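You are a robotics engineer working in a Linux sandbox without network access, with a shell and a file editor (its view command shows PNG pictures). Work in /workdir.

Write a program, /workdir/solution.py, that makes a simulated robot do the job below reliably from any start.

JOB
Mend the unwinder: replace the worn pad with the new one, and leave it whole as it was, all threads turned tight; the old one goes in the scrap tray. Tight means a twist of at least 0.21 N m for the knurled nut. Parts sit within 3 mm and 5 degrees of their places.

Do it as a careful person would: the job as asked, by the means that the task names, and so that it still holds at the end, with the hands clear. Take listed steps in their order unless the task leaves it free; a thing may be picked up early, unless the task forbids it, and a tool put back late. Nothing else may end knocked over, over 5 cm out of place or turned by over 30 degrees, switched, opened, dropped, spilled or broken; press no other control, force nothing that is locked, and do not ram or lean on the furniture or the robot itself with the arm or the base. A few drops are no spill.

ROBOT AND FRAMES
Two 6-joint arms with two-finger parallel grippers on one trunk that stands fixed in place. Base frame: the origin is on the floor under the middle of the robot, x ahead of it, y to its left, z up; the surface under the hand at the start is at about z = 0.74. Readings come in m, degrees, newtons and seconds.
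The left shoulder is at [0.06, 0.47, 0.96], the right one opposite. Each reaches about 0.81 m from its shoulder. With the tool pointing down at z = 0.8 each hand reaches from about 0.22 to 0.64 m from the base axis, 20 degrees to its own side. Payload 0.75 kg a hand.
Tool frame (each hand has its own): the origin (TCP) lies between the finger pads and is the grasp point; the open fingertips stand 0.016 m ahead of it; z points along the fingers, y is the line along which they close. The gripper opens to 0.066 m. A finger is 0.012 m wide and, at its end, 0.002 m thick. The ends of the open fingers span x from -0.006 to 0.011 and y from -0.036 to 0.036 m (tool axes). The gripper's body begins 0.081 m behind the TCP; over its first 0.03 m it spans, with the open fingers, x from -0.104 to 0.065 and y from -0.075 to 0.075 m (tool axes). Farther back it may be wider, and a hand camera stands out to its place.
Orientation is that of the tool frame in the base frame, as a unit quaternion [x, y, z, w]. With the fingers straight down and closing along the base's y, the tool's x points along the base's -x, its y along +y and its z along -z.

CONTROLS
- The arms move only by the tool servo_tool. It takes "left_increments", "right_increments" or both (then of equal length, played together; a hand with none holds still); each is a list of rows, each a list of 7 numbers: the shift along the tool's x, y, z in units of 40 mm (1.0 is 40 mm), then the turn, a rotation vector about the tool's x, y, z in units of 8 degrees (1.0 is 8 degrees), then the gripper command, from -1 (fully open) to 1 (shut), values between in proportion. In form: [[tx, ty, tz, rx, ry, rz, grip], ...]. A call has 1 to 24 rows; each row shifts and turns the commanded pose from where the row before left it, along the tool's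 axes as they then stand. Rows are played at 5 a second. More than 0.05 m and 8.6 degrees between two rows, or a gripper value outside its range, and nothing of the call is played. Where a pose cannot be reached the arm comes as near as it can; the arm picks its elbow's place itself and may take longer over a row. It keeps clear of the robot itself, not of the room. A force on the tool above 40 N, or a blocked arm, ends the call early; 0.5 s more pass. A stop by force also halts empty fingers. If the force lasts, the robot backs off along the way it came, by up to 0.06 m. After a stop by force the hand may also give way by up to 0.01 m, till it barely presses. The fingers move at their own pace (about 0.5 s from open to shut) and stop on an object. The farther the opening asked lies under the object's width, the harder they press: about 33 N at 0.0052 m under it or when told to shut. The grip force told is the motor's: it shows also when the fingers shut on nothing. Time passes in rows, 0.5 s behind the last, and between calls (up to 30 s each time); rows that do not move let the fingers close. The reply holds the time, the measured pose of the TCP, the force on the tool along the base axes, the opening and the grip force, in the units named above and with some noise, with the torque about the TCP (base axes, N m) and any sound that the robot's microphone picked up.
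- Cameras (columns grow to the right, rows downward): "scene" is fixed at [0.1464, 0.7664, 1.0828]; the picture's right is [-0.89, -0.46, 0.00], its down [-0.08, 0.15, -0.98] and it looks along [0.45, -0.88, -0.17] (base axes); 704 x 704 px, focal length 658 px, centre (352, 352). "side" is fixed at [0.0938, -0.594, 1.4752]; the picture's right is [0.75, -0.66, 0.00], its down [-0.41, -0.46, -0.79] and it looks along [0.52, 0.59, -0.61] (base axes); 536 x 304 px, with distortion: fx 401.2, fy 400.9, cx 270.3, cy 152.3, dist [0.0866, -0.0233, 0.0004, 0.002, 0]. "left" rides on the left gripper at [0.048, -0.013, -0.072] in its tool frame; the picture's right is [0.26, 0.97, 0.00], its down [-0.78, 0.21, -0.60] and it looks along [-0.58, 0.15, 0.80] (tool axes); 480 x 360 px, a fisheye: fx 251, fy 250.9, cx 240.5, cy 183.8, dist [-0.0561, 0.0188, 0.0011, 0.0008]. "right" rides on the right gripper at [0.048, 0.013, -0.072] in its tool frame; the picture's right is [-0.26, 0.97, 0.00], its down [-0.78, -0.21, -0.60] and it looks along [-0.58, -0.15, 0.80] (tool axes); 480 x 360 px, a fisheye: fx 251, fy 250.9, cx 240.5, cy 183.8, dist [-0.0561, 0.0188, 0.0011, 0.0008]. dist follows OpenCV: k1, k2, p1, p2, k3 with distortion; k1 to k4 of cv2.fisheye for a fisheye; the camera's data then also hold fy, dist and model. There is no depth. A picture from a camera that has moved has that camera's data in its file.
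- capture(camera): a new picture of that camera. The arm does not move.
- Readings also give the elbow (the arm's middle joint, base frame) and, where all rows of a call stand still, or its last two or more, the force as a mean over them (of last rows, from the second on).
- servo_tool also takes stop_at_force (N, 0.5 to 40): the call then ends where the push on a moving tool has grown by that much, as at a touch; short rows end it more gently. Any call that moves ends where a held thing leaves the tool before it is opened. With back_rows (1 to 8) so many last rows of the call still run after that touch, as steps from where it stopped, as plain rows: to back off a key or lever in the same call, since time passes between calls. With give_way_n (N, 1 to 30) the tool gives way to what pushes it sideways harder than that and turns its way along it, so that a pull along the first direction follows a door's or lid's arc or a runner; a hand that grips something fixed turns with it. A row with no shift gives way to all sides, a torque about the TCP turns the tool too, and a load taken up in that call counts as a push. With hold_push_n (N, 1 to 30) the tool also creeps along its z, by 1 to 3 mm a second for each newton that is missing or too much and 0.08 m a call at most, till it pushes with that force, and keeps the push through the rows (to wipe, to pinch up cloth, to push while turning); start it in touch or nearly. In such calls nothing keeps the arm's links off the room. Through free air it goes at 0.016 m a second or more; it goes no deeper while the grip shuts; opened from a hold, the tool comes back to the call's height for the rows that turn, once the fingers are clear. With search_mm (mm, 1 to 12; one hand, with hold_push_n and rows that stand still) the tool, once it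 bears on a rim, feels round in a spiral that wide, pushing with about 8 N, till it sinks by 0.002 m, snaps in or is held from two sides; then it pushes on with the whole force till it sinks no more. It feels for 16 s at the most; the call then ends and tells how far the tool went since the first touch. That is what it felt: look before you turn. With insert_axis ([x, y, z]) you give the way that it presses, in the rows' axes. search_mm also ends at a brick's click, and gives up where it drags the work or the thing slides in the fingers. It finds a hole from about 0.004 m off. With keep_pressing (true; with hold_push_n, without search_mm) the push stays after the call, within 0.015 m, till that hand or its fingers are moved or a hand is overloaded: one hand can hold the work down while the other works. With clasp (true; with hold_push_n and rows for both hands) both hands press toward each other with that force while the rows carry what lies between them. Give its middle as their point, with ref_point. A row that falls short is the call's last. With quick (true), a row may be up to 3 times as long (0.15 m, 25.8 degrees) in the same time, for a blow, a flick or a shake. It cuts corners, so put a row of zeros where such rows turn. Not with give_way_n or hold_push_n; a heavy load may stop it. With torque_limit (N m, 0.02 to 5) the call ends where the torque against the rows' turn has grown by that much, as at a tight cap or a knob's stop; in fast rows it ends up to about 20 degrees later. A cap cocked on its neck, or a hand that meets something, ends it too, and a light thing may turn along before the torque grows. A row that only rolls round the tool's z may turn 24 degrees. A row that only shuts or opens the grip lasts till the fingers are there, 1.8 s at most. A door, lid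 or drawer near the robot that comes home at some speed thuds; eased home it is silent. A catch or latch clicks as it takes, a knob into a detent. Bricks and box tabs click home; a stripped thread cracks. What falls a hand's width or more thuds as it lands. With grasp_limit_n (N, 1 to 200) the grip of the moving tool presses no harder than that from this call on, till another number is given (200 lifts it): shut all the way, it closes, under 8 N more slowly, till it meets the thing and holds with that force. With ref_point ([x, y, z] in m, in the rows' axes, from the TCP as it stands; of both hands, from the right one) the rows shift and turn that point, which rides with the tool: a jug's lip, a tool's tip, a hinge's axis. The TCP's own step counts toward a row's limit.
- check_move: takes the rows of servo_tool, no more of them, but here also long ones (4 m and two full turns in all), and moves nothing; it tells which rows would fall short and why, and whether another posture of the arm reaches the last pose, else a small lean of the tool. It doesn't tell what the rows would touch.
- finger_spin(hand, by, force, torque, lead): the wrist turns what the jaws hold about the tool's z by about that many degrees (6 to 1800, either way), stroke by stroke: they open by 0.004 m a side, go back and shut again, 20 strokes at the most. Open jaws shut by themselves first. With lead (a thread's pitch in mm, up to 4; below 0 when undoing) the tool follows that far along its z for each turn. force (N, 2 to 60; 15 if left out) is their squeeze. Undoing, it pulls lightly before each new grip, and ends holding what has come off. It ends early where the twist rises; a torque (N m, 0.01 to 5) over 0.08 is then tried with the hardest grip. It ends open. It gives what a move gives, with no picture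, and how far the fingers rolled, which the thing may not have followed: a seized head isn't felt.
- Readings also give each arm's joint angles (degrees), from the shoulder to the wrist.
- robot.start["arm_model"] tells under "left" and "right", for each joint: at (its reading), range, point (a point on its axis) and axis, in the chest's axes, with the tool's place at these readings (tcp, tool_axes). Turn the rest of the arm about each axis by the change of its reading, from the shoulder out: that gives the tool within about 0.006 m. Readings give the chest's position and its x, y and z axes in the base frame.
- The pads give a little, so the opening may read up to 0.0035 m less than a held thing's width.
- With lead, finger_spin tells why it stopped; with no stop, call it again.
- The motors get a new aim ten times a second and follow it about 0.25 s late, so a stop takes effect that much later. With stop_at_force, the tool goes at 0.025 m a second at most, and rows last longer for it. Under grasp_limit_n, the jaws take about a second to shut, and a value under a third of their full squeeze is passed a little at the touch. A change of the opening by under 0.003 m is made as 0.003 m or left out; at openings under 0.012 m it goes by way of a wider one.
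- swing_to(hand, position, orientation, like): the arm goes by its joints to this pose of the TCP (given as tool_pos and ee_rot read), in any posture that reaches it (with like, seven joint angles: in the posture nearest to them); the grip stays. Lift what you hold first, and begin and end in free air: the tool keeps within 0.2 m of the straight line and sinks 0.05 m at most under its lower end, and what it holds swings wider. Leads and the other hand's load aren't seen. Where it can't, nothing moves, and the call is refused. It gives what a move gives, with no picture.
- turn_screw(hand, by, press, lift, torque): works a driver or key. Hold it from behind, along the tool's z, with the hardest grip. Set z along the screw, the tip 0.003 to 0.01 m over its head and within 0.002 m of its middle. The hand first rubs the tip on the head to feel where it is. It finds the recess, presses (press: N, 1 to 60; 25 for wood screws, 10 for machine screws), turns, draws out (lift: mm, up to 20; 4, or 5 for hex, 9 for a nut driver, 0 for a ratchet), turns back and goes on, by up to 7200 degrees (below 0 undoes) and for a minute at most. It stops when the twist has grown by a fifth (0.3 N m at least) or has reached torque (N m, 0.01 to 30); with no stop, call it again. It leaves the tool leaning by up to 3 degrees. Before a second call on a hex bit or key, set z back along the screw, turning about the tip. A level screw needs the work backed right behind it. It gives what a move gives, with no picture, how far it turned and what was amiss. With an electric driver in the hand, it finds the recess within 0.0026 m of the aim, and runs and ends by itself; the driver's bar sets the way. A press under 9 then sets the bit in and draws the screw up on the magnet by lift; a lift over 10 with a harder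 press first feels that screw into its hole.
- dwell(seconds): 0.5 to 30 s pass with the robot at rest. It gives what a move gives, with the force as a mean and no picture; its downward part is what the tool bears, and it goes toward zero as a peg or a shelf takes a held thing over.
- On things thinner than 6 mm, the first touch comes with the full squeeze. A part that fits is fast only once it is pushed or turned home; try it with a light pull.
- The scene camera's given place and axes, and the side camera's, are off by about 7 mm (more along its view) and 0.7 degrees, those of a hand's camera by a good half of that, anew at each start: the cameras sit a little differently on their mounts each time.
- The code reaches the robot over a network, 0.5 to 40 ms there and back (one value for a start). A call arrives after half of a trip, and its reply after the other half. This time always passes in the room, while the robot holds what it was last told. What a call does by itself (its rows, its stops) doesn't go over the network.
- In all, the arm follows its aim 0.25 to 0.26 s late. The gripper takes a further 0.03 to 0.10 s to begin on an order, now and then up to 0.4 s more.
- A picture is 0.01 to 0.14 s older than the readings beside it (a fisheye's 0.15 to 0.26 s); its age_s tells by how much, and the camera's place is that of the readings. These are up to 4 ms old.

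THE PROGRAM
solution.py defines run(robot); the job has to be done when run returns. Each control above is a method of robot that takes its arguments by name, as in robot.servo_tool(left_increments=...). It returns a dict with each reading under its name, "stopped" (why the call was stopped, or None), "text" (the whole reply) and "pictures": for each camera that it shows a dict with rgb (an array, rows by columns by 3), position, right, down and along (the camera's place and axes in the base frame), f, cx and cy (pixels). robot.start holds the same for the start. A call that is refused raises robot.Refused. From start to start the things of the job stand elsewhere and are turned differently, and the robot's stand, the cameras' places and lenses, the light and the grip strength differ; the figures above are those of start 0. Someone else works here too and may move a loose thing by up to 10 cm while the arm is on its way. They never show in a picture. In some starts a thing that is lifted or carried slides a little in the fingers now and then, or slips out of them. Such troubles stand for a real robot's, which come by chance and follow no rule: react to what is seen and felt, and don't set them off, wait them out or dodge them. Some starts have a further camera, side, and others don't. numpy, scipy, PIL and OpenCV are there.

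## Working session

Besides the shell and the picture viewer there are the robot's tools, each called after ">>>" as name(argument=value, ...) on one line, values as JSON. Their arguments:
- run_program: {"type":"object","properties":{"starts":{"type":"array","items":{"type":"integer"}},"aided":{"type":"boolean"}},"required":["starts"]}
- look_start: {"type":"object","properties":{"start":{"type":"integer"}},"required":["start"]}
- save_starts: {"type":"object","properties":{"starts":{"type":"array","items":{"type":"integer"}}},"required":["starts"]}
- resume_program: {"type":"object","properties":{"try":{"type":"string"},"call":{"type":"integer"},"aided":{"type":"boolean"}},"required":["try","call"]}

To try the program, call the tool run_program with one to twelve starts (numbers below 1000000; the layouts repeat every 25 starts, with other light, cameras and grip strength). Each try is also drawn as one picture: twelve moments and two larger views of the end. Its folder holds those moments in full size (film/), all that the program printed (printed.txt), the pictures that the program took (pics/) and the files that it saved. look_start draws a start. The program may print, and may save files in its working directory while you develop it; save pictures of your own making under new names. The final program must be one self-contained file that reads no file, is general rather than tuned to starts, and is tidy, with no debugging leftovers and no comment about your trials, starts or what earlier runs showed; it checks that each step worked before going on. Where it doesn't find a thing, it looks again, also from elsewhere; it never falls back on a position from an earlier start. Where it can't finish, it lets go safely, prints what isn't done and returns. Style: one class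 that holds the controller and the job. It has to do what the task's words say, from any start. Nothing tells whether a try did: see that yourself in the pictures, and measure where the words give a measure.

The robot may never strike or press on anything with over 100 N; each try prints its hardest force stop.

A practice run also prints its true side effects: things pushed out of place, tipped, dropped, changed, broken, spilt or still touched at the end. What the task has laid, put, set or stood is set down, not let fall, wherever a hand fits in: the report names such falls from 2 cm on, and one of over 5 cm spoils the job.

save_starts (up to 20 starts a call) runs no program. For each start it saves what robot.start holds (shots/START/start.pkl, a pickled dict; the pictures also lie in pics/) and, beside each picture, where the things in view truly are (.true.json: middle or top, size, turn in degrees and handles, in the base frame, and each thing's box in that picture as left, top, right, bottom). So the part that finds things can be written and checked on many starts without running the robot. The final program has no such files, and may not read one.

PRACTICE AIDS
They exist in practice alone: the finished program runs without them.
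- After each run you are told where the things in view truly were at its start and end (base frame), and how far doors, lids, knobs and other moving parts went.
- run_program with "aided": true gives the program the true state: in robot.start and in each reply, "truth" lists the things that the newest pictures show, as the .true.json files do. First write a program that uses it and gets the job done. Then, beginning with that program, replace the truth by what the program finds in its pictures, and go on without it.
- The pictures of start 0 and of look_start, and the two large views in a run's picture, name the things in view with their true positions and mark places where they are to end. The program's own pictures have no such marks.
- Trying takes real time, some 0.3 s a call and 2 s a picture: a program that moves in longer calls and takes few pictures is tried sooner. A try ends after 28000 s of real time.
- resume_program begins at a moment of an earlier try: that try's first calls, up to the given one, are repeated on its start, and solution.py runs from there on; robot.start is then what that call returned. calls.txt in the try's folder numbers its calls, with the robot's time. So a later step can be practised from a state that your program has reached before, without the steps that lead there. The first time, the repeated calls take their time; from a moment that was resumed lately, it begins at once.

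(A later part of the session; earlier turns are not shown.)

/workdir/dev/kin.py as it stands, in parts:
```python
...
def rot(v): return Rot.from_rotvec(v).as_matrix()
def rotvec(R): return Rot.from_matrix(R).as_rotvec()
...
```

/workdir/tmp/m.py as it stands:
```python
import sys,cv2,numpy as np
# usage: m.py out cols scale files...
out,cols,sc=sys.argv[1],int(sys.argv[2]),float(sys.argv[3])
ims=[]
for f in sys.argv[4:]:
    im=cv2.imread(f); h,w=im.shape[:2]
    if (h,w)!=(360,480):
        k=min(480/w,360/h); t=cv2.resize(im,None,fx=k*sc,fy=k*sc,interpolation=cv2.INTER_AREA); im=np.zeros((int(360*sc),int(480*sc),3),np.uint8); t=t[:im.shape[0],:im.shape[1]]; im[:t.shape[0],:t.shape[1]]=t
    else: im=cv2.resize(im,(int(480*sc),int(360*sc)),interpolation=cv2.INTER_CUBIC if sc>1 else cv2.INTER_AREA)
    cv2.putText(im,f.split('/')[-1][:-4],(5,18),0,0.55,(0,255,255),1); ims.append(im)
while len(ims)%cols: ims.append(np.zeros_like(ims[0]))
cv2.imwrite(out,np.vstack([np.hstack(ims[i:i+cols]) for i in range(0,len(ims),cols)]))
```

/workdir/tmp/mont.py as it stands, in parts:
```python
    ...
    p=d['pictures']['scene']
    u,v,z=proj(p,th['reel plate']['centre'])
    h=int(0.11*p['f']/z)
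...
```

View /workdir/tmp/a.png

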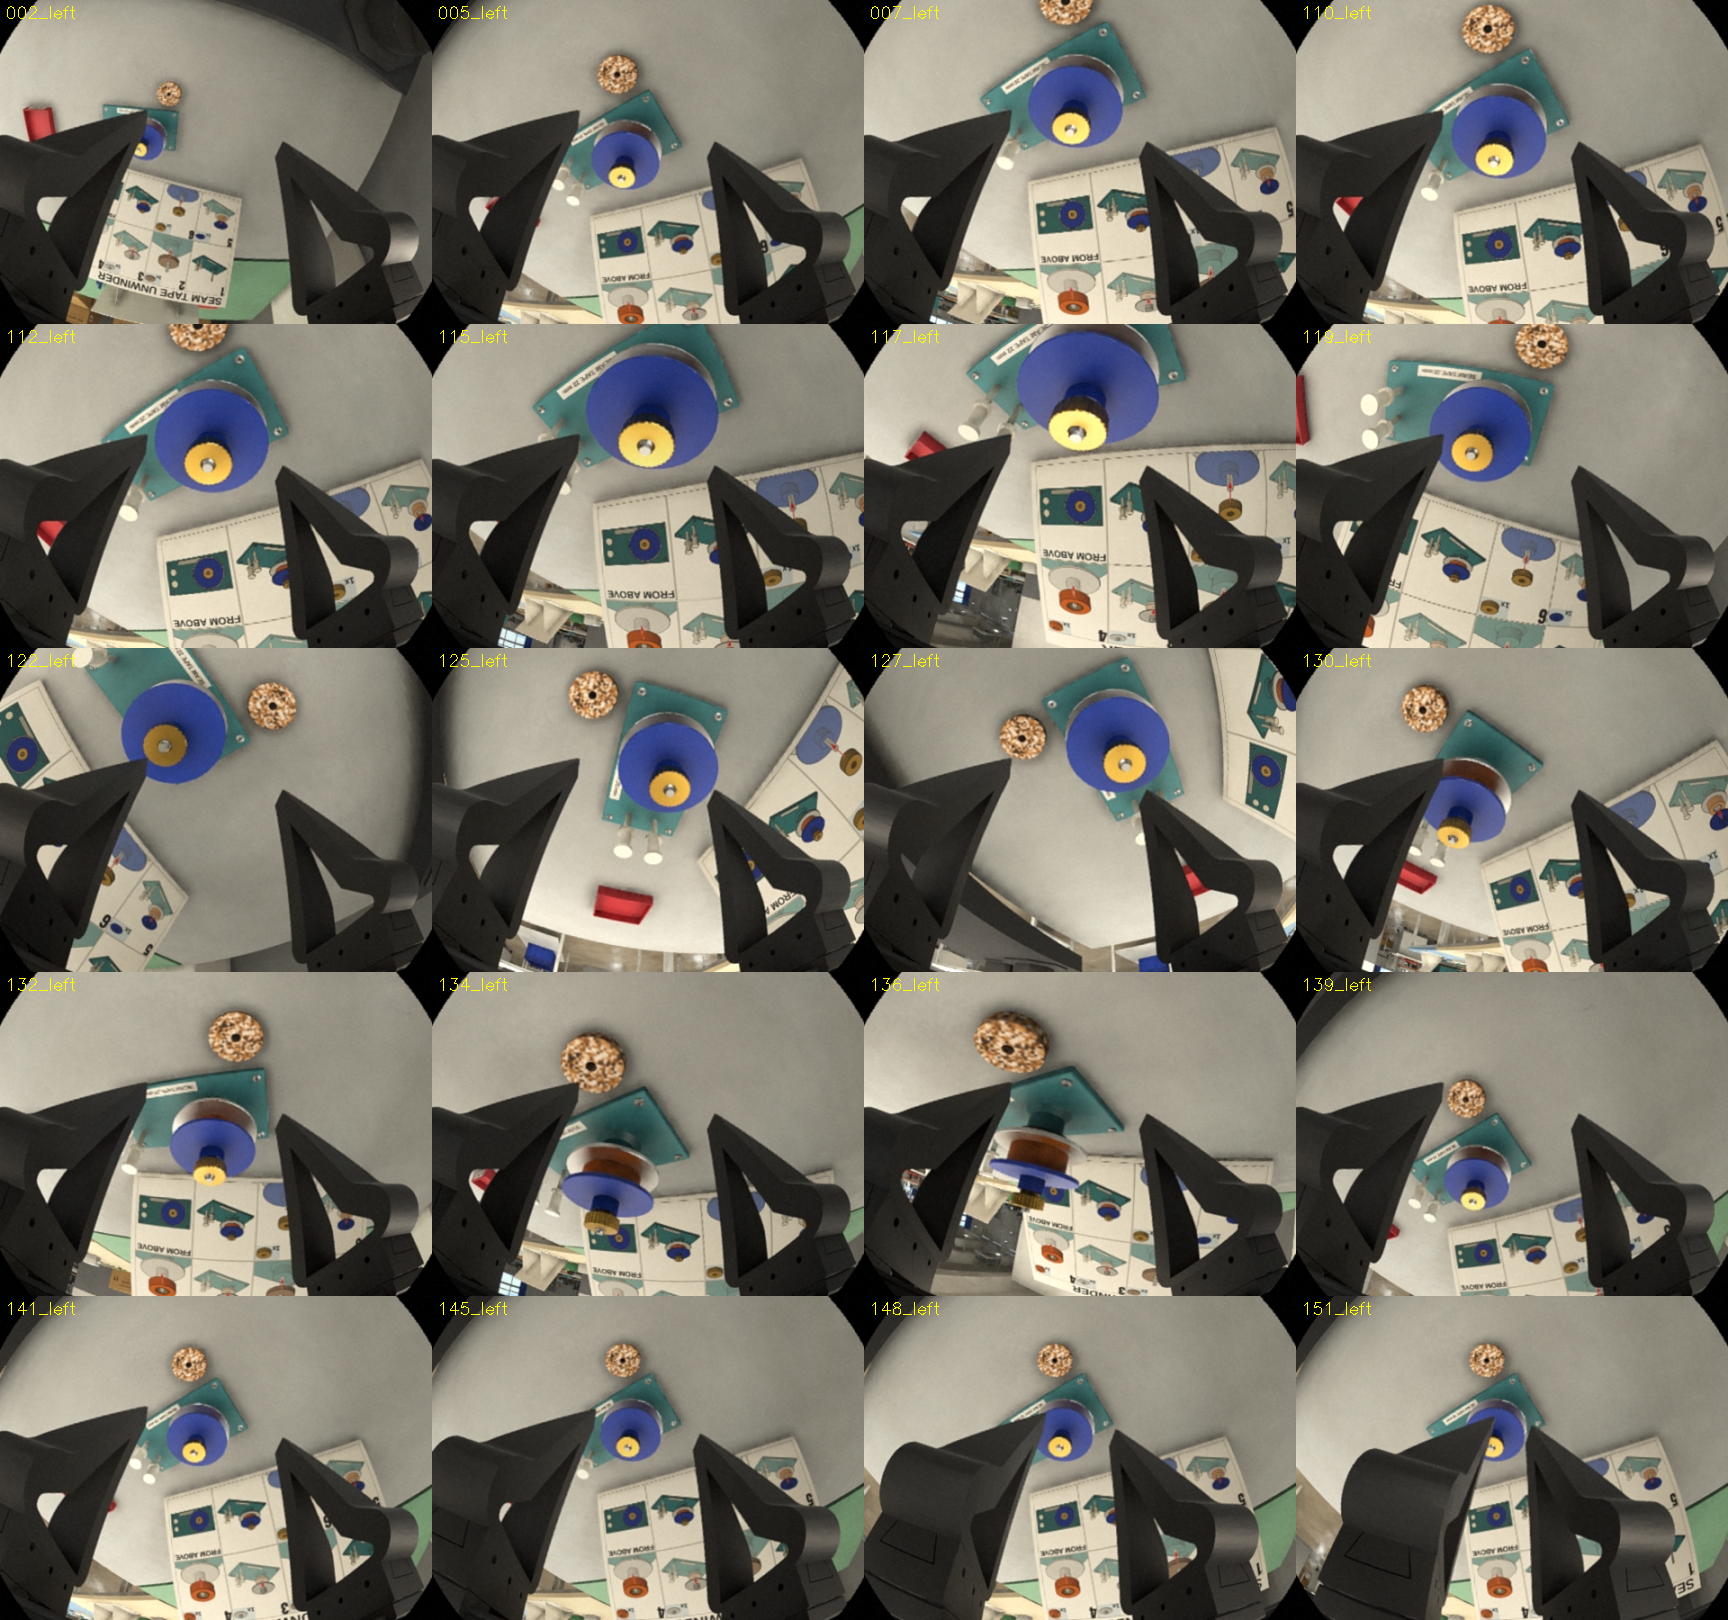

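```bash
cd /workdir; cat > dev/vis.py <<'E'
import numpy as np, cv2, pickle, json
from kin import *
from scipy.ndimage import map_coordinates, gaussian_filter
class Pic:
    def __init__(s,d):
        s.d=d; s.p=np.array(d['position'],float); s.R=Rot.from_matrix(np.array([d['right'],d['down'],d['along']]).T).as_matrix()
        s.f=np.array([d['f'],d.get('fy',d['f'])]); s.c=np.array([d['cx'],d['cy']]); s.k=np.array(d.get('dist',[0]*5)); s.fish=d.get('model')=='fisheye'
        s.rgb=d['rgb']; im=s.rgb.astype(np.float32)
        sat=(im.max(2)-im.min(2))/(im.max(2)+1); m=(sat<0.25)&(im.mean(2)>70)&(im.max(2)<250)
        s.white=np.median(im[m],axis=0); s.im=im/s.white
    def pix(s,X):
        X=np.atleast_2d(X)
        if s.fish:
            r=np.hypot(X[:,0],X[:,1])+1e-12; t=np.arctan2(r,X[:,2]); k=s.k
            xy=X[:,:2]*(t*(1+k[0]*t**2+k[1]*t**4+k[2]*t**6+k[3]*t**8)/r)[:,None]
        else:
            xy=X[:,:2]/X[:,2:]; r2=(xy**2).sum(1,keepdims=True); xy=xy*(1+s.k[0]*r2+s.k[1]*r2**2)
        return xy*s.f+s.c
    def proj(s,X,p=None,R=None): return s.pix((np.atleast_2d(X)-(s.p if p is None else p))@(s.R if R is None else R))
    def ray(s,uv):
        xy=(np.atleast_2d(uv)-s.c)/s.f; r=np.linalg.norm(xy,axis=1)+1e-12; t=r.copy(); k=s.k
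        if s.fish:
            for _ in range(8): t=r/(1+k[0]*t**2+k[1]*t**4+k[2]*t**6+k[3]*t**8)
            return np.c_[xy*(np.sin(t)/r)[:,None],np.cos(t)]
        for _ in range(8): t=r/(1+k[0]*t**2+k[1]*t**4)
        v=np.c_[xy*(t/r)[:,None],np.ones(len(r))]; return v/np.linalg.norm(v,axis=1)[:,None]
    def onz(s,uv,z,p=None,R=None):
        p=s.p if p is None else p; d=s.ray(uv)@(s.R if R is None else R).T; return p+d*((z-p[2])/d[:,2])[:,None]
def load(run):
    st,log=pickle.load(open(run+'/log.pkl','rb')); out=[]; cur=dict(st)
    for n,k,r in log:
        cur={**cur,**r}
        if n=='capture': P=Pic(r['pictures'][k['camera']]); P.st=cur; P.cam=k['camera']; out.append(P)
    return st,out
def rz(a): return rot([0,0,np.radians(a)])
E
cat > tmp/an3.py <<'E'
import sys; sys.path.insert(0,'dev')
from vis import *
st=pickle.load(open('shots/0/start.pkl','rb')); P=Pic(st['pictures']['scene'])
z=lambda u,v:np.array([250+u/6-.5,400+v/6-.5])
c=np.array([.522,.099,0]); off=z(443,235)-P.proj(c+[0,0,.84])[0]; print(off)
for n,uv,h in[('c1',(92,757),.748),('c1b',(92,792),.74),('c2',(567,845),.748),('c3',(866,497),.748),('s1',(148,738),.75),('s2',(541,806),.75),('s3',(818,497),.75),('roll foot',(697,510),.748),('l1',(630,670),.748),('l2',(680,680),.748),('l3',(797,553),.748),('l4',(750,547),.748),('rt1',(700,225),.812),('rt2',(555,210),.812)]:
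    print(n,(P.onz(z(*uv)-off,h)[0]-c)@rz(-84))
r=pickle.load(open('runs/004_start8/log.pkl','rb'))[1]
print([x[2]['truth'] for x in r if x[0]=='capture'][3][:1], r[3][2]['taken'].keys() if hasattr(r[3][2]['taken'],'keys') else r[3][2]['taken'])
# given camera in tool frame
for s in (0,1,8,9):
    st=pickle.load(open(f'shots/{s}/start.pkl','rb'))
    for h in('left','right'):
        P=Pic(st['pictures'][h]); R=Rot.from_quat(st[h+'_ee_rot']).as_matrix(); print(s,h,(P.p-st[h+'_tool_pos'])@R,np.degrees(rotvec(R.T@P.R)),P.f,P.c,P.k)
E
python3 tmp/an3.py
```

```text
[-5.0588 -1.2888]
c1 [-0.0648  0.0472  0.748 ]
c1b [-0.0635  0.048   0.74  ]
c2 [-0.0661 -0.0528  0.748 ]
c3 [ 0.1208 -0.0528  0.748 ]
s1 [-0.057   0.0389  0.75  ]
s2 [-0.0568 -0.0439  0.75  ]
s3 [ 0.1119 -0.0441  0.75  ]
roll foot [ 0.0992 -0.0194  0.748 ]
l1 [ 0.0116 -0.0361  0.748 ]
l2 [ 0.0106 -0.0473  0.748 ]
l3 [ 0.0833 -0.0485  0.748 ]
l4 [ 0.0828 -0.0377  0.748 ]
rt1 [ 0.109  -0.0163  0.812 ]
rt2 [0.1077 0.0185 0.812 ]
[{'name': 'new pad', 'centre': [0.39, 0.127, 0.745], 'size': [0.052, 0.052, 0.01], 'yaw': 53.0, 'tilt': 0, 'foot_top_z': [0.74, 0.75]}] 
0 left [ 0.0497 -0.0132 -0.071 ] [-31.0839 -23.9463  72.2845] [251.  250.9] [240.5 183.8] [-0.0561  0.0188  0.0011  0.0008]
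0 right [ 0.0476  0.0131 -0.072 ] [-25.6347 -33.434  100.7134] [251.  250.9] [240.5 183.8] [-0.0561  0.0188  0.0011  0.0008]
1 left [ 0.0496 -0.0134 -0.0709] [-31.2475 -23.9161  72.5257] [251.  250.9] [240.5 183.8] [-0.0561  0.0188  0.0011  0.0008]
1 right [ 0.0475  0.0128 -0.0721] [-25.6492 -33.2778 100.8741] [251.  250.9] [240.5 183.8] [-0.0561  0.0188  0.0011  0.0008]
8 left [ 0.0495 -0.0132 -0.0709] [-31.1068 -23.8839  72.5253] [251.  250.9] [240.5 183.8] [-0.0561  0.0188  0.0011  0.0008]
8 right [ 0.0473  0.0127 -0.072 ] [-25.5482 -33.3477 100.8439] [251.  250.9] [240.5 183.8] [-0.0561  0.0188  0.0011  0.0008]
9 left [ 0.0497 -0.0133 -0.0712] [-31.1761 -23.9573  72.4614] [251.  250.9] [240.5 183.8] [-0.0561  0.0188  0.0011  0.0008]
9 right [ 0.0473  0.0129 -0.072 ] [-25.6519 -33.3556 100.8962] [251.  250.9] [240.5 183.8] [-0.0561  0.0188  0.0011  0.0008]
```

```bash
cd /workdir; cat > tmp/an4.py <<'E'
import sys; sys.path.insert(0,'dev')
from vis import *
# chroma scatter of strongly coloured pixels near the things
W=900; can=np.zeros((W,W,3),np.float32); cnt=np.zeros((W,W),np.float32); wh=[]
for s in range(40):
    st=pickle.load(open(f'shots/{s}/start.pkl','rb'))
    for c in('left','right','scene'):
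        P=Pic(st['pictures'][c]); im=cv2.GaussianBlur(P.im,(0,0),0.8)
        if c=='left': wh.append(P.white)
        for t in json.load(open(f'shots/{s}/pics/000_{c}.true.json'))['things']:
            if 'box' not in t or t['name']=='leaflet': continue
            l,tp,r,b=t['box']; m=10 if t['name']=='reel plate' else 0
            px=im[max(0,tp-m):b+m,max(0,l-m):r+m].reshape(-1,3); px=px[px.max(1)>0.25]
            ch=px/px.sum(1,keepdims=True); x=((ch[:,0])*W/0.8).astype(int).clip(0,W-1); y=((ch[:,2])*W/0.8).astype(int).clip(0,W-1)
            np.add.at(can,(y,x),px/px.max(1,keepdims=True)); np.add.at(cnt,(y,x),1)
im=can/(cnt[...,None]+1e-6)*np.clip(np.log1p(cnt)/3,0,1)[...,None]*255
im=im.astype(np.uint8)[...,::-1].copy()
for i in range(1,8):
    k=int(i*0.1*W/0.8); cv2.line(im,(k,0),(k,W),(70,70,70)); cv2.line(im,(0,k),(W,k),(70,70,70)); cv2.putText(im,'r.%d'%i,(k,12),0,.45,(255,255,255)); cv2.putText(im,'b.%d'%i,(0,k),0,.45,(255,255,255))
cv2.imwrite('tmp/a.png',im); wh=np.array(wh); print(wh.min(0),wh.max(0),(wh/wh[:,1:2]).min(0),(wh/wh[:,1:2]).max(0))
E
python3 tmp/an4.py; python3 tmp/m.py tmp/b.png 5 0.72 $(for s in 1 2 3 4 5 6 7 9 10 11 12 13 14 15 17 19 21 22 23 29; do cp shots/$s/pics/000_left.png tmp/L$s.png; echo tmp/L$s.png; done)
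```

```text
[129. 130. 121.] [205. 201. 196.] [0.9392 1.     0.8831] [1.1063 1.     1.0262]
```

View /workdir/tmp/a.png

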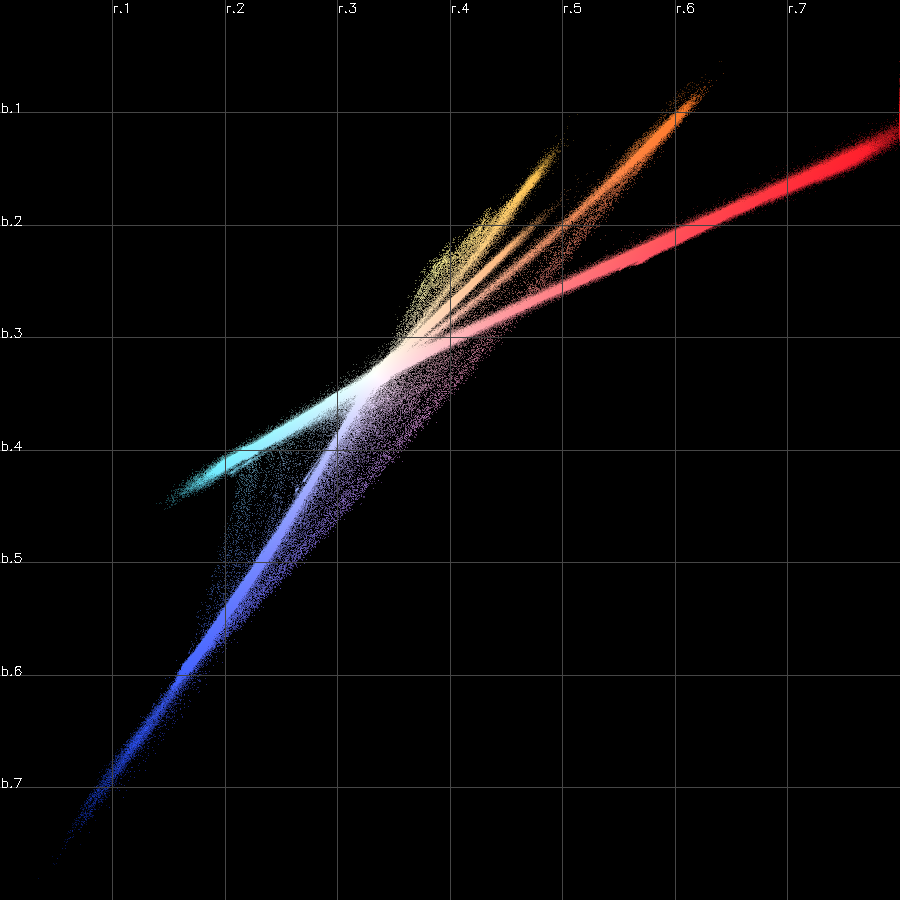

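View /workdir/tmp/b.png

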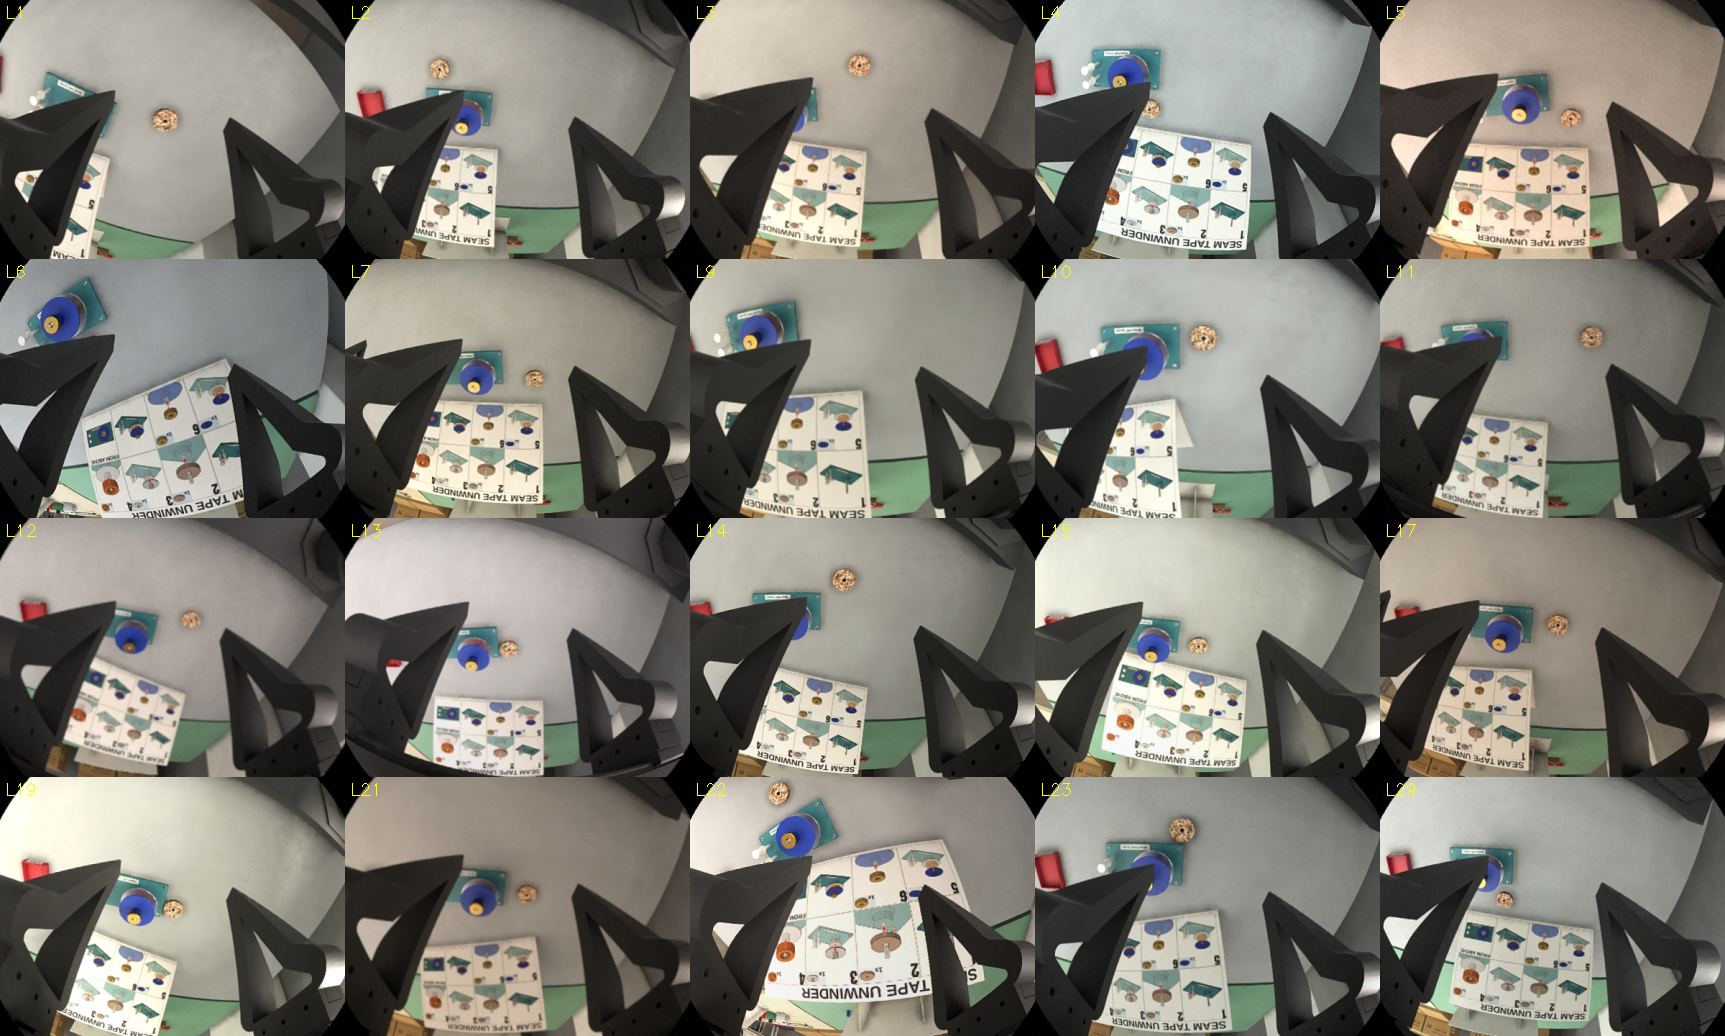

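```bash
cd /workdir; cat >> dev/vis.py <<'E'
HUE={'teal':(150,10,.07),'blue':(122,10,.09),'brass':(-52,6,.06),'cork':(-43,7,.04),'orange':(-40,6,.14),'red':(-25,6,.14)}
def cls(P,name):
    if not hasattr(P,'hue'):
        im=cv2.GaussianBlur(P.im,(0,0),0.8); t=im.sum(2)+0.03; r=(im[...,0]+.01)/t-1/3; b=(im[...,2]+.01)/t-1/3
        P.hue=np.degrees(np.arctan2(b,r)); P.sat=np.hypot(r,b); P.lum=t/3; P.maps={}
    if name not in P.maps:
        if name=='dark': m=np.clip((0.5-P.lum)/0.15,0,1)*np.clip((0.09-P.sat)/0.03,0,1)
        elif name=='white': m=np.clip((P.lum-0.6)/0.2,0,1)*np.clip((0.08-P.sat)/0.03,0,1)
        else:
            h,w,s=HUE[name]; m=np.clip(1.5-abs(P.hue-h)/w,0,1)*np.clip(P.sat/s*2-1,0,1)*np.clip(P.lum/.06-1,0,1)
        P.maps[name]=m.astype(np.float32)
    return P.maps[name]
def samp(im,xy): return cv2.remap(im,xy[...,0].astype(np.float32),xy[...,1].astype(np.float32),cv2.INTER_LINEAR,borderMode=cv2.BORDER_REPLICATE)
def edges(P,uv,n,reach,kinds):
    s=np.arange(-reach-3,reach+3.01,0.5); t=np.c_[-n[:,1],n[:,0]]
    xy=uv[:,None]+s[None,:,None]*n[:,None]
    prof=sum(samp(P.im,xy+k*t[:,None]) for k in(-1,0,1))/3
    from scipy.ndimage import gaussian_filter1d
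    g=np.linalg.norm(gaussian_filter1d(prof,1.6,axis=1,order=1),axis=2)*2
    peak=np.zeros_like(g,bool); peak[:,1:-1]=(g[:,1:-1]>=g[:,:-2])&(g[:,1:-1]>g[:,2:])
    sc=np.minimum(g/0.08,1)*(1+0.3*np.minimum(g/0.3,1))*peak
    for k in set(kinds):
        i=np.array([x==k for x in kinds]); a,b=k
        if a: m=samp(cls(P,a),xy[i]); sc[i]*=np.roll(m,5,1)*(1-0.8*np.roll(m,-6,1))
        if b: m=samp(cls(P,b),xy[i]); sc[i]*=np.roll(m,-5,1)
        if a!='dark' and a in('teal','blue','white'): sc[i]*=1-np.roll(samp(cls(P,'dark'),xy[i]),-7,1)
    sc*=np.exp(-0.5*(s/reach)**2)*(abs(s)<=reach)
    j=sc.argmax(1).clip(1,len(s)-2); r=np.arange(len(uv)); a,b,c=g[r,j-1],g[r,j],g[r,j+1]
    d=s[j]+0.5*np.clip(0.5*(a-c)/np.minimum(a-2*b+c,-1e-9),-1,1)
    h,w=P.im.shape[:2]; ok=(sc[r,j]>0.15)&(uv[:,0]>4)&(uv[:,0]<w-5)&(uv[:,1]>4)&(uv[:,1]<h-5)
    return d,ok
def ring(r,z,n=48,c=(0,0)):
    a=np.arange(n)*2*np.pi/n; o=np.c_[np.cos(a),np.sin(a),0*a]; return o*r+[c[0],c[1],z],o
def hidden(X,eye,cyls):
    m=np.zeros(len(X),bool)
    for cx,cy,r,z0,z1 in cyls:
        for z in np.linspace(z0,z1,1+int((z1-z0)/0.004)):
            k=(z-X[:,2])/(eye[2]-X[:,2]); Q=X+(eye-X)*k[:,None]
            m|=(z>X[:,2]+1e-4)&(np.hypot(Q[:,0]-cx,Q[:,1]-cy)<r)
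    return m
G0=dict(x0=-.065,x1=.12,y1=.05,h=.008,lx0=.011,lx1=.083,ly0=-.048,ly1=-.037,rx=.1,ry=.018,rz=.072,rr=.009,cr=.042,cz=.071,nr=.015)
def side(a,b,n):
    a=np.array(a,float);b=np.array(b,float); t=(b-a)/np.linalg.norm(b-a); X=a+(b-a)*((np.arange(n)+1)/(n+1))[:,None]; return X,np.tile([t[1],-t[0],0],(n,1))
def unwinder(g,eye):
    out=[]
    c=[(g['x0'],-g['y1']),(g['x1'],-g['y1']),(g['x1'],g['y1']),(g['x0'],g['y1'])]
    for i in range(4):
        X,o=side([*c[i],0],[*c[(i+1)%4],0],[36,20][i%2]); X[:,2]=np.where(((eye-X)*o).sum(1)>0,0,g['h']); out.append((X,o,('teal',None),'b%d'%i))
    c=[(g['lx0'],g['ly0']),(g['lx1'],g['ly0']),(g['lx1'],g['ly1']),(g['lx0'],g['ly1'])]
    for i in (1,2,3):
        X,o=side([*c[i],g['h']],[*c[(i+1)%4],g['h']],[12,3][i%2]); out.append((X,-o,('teal',None),'l'))
    for sy in(-1,1):
        X,o=ring(g['rr'],g['rz'],16,(g['rx'],sy*g['ry'])); out.append((X,o,('white',None),'r'))
    X,o=ring(g['cr'],g['cz'],60); X[:,2]-=np.where(((eye-X)*o).sum(1)>0,g['cz']-0.068,0); out.append((X,o,('blue',None),'c'))
    X,o=ring(g['nr'],0.1,30); out.append((X,o,('brass',None),'n'))
    X=np.vstack([a[0] for a in out]); O=np.vstack([a[1] for a in out]); K=sum([[a[2]]*len(a[0]) for a in out],[]); ID=np.array(sum([[a[3]]*len(a[0]) for a in out],[]))
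    return X,O,K,ID
CYL=[(0,0,.048,.042,.046),(0,0,.044,.068,.071),(0,0,.031,.046,.068),(0,0,.017,.0715,.1),(.1,.018,.011,.009,.07),(.1,-.018,.011,.009,.07)]
def fitpose(P,p,R,g,reaches=(14,9,6,4,2.5,2),prior=None):
    # p,R camera pose in the object's frame
    for reach in reaches:
        X,O,K,ID=unwinder(g,p); vis=~hidden(X,p,CYL); vis[ID=='r']=(((p-X)*O).sum(1)<0)[ID=='r']; vis[ID=='c']=~hidden(X,p,CYL[3:4])[ID=='c']
        uv=P.proj(X,p,R); T=P.proj(X+1e-4*np.cross([0,0,1],O),p,R)-uv; n=np.c_[T[:,1],-T[:,0]]; n/=np.linalg.norm(n,axis=1)[:,None]; n*=np.sign(((P.proj(X+1e-4*O,p,R)-uv)*n).sum(1))[:,None]
        d,ok=edges(P,uv,n,reach,K); ok&=vis; tgt=uv+d[:,None]*n
        for it in range(4):
            f=lambda x:((P.proj(X[ok],p+x[:3],rot(x[3:])@R)-tgt[ok])*n[ok]).sum(1)
            e=f(np.zeros(6)); J=np.array([(f(np.eye(6)[i]*1e-5)-e)/1e-5 for i in range(6)]).T
            w=1/(1+(e/max(0.4,reach/4))**2)
            H=J.T@(J*w[:,None]); x=-np.linalg.solve(H+np.diag([1e4]*3+[3e2]*3)*reach,J.T@(w*e)); p=p+x[:3]; R=rot(x[3:])@R
    return p,R,dict(X=X,ok=ok,tgt=tgt,n=n,e=e,w=w,J=J,ID=ID,vis=vis,H=H)
E
cat > tmp/ba.py <<'E'
import sys; sys.path.insert(0,'dev')
from vis import *
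data=[]
for run in ('runs/004_start0','runs/004_start1','runs/004_start8'):
    st,pics=load(run); t=[x for x in st['truth'] if x['name']=='reel cheek'][0]; c=np.array([*t['centre'][:2],.74]); Ro=rz(t['yaw'])
    for P in pics:
        p=(P.p-c)@Ro; R=Ro.T@P.R; P.run=run; P.c0=c; P.Ro=Ro
        n,lab,stt,cen=cv2.connectedComponentsWithStats((cls(P,'blue')>.5).astype(np.uint8)); k=1+stt[1:,4].argmax()
        hull=cv2.convexHull(np.argwhere(lab==k)[:,::-1].astype(np.int32)); M=cv2.moments(hull); a=P.ray([M['m10']/M['m00'],M['m01']/M['m00']])[0]
        b=(np.array([0,0,.07])-p)@R; b/=np.linalg.norm(b); R=R@rot(np.cross(a,b))
        P.tp,P.tR,P.i=fitpose(P,p,R,G0,(20,14,14,9,6,4,3)); data.append(P)
g=dict(G0); keys=[k for k in g if k not in('cr',)]
for it in range(6):
    H=0;B=0;E=[]
    for P in data:
        P.tp,P.tR,i=fitpose(P,P.tp,P.tR,g,(4,2.5)); P.i=i; ok=i['ok']
        f=lambda g:((P.proj(unwinder(g,P.tp)[0][ok],P.tp,P.tR)-i['tgt'][ok])*i['n'][ok]).sum(1)
        e=f(g); Jg=np.array([(f({**g,k:g[k]+1e-6})-e)/1e-6 for k in keys]).T; Jg[abs(Jg)>1e4]=0; sw=np.sqrt(i['w'])[:,None]
        Jp=i['J']*sw; Q=np.eye(len(e))-Jp@np.linalg.pinv(Jp); Jr=Q@(Jg*sw); H=H+Jr.T@Jr; B=B+Jr.T@(e*sw[:,0]); E.append(np.median(abs(e)))
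    x=-np.linalg.solve(H+1e5*np.eye(len(keys)),B)
    for k,v in zip(keys,x): g[k]+=v
print({k:round(float(v)*1e3,2) for k,v in g.items()},np.median(E))
pickle.dump((g,[dict(run=P.run,cam=P.cam,st={k:v for k,v in P.st.items() if k!='pictures'},p=P.p,R=P.R,tp=P.Ro@P.tp+P.c0,tR=P.Ro@P.tR,H=P.i['H'],Ro=P.Ro,n=P.i['ok'].sum(),e=np.median(abs(P.i['e']))) for P in data]),open('tmp/ba.pkl','wb'))
T=[]
for P in [data[i] for i in (2,16,17,25,35,50,53,80,83)]:
    im=cv2.resize(P.rgb[...,::-1],None,fx=1.3,fy=1.3); i=P.i
    for u,ok,v in zip(P.proj(i['X'],P.tp,P.tR),i['ok'],i['vis']):
        if v: cv2.circle(im,tuple(((u+.5)*1.3).astype(int)),1,(0,255,0) if ok else (0,0,255),-1)
    T.append(im)
cv2.imwrite('tmp/a.png',np.vstack([np.hstack(T[i:i+3]) for i in(0,3,6)]))
E
time python3 tmp/ba.py
```

```text
{'x0': -60.36, 'x1': 125.69, 'y1': 50.26, 'h': 7.24, 'lx0': 14.86, 'lx1': 86.38, 'ly0': -48.45, 'ly1': -33.82, 'rx': 104.26, 'ry': 17.13, 'rz': 74.29, 'rr': 10.28, 'cr': 42.0, 'cz': 72.09, 'nr': 14.91} 0.1552410983128013
real	0m18.066s
user	0m18.509s
sys	0m0.855s
```

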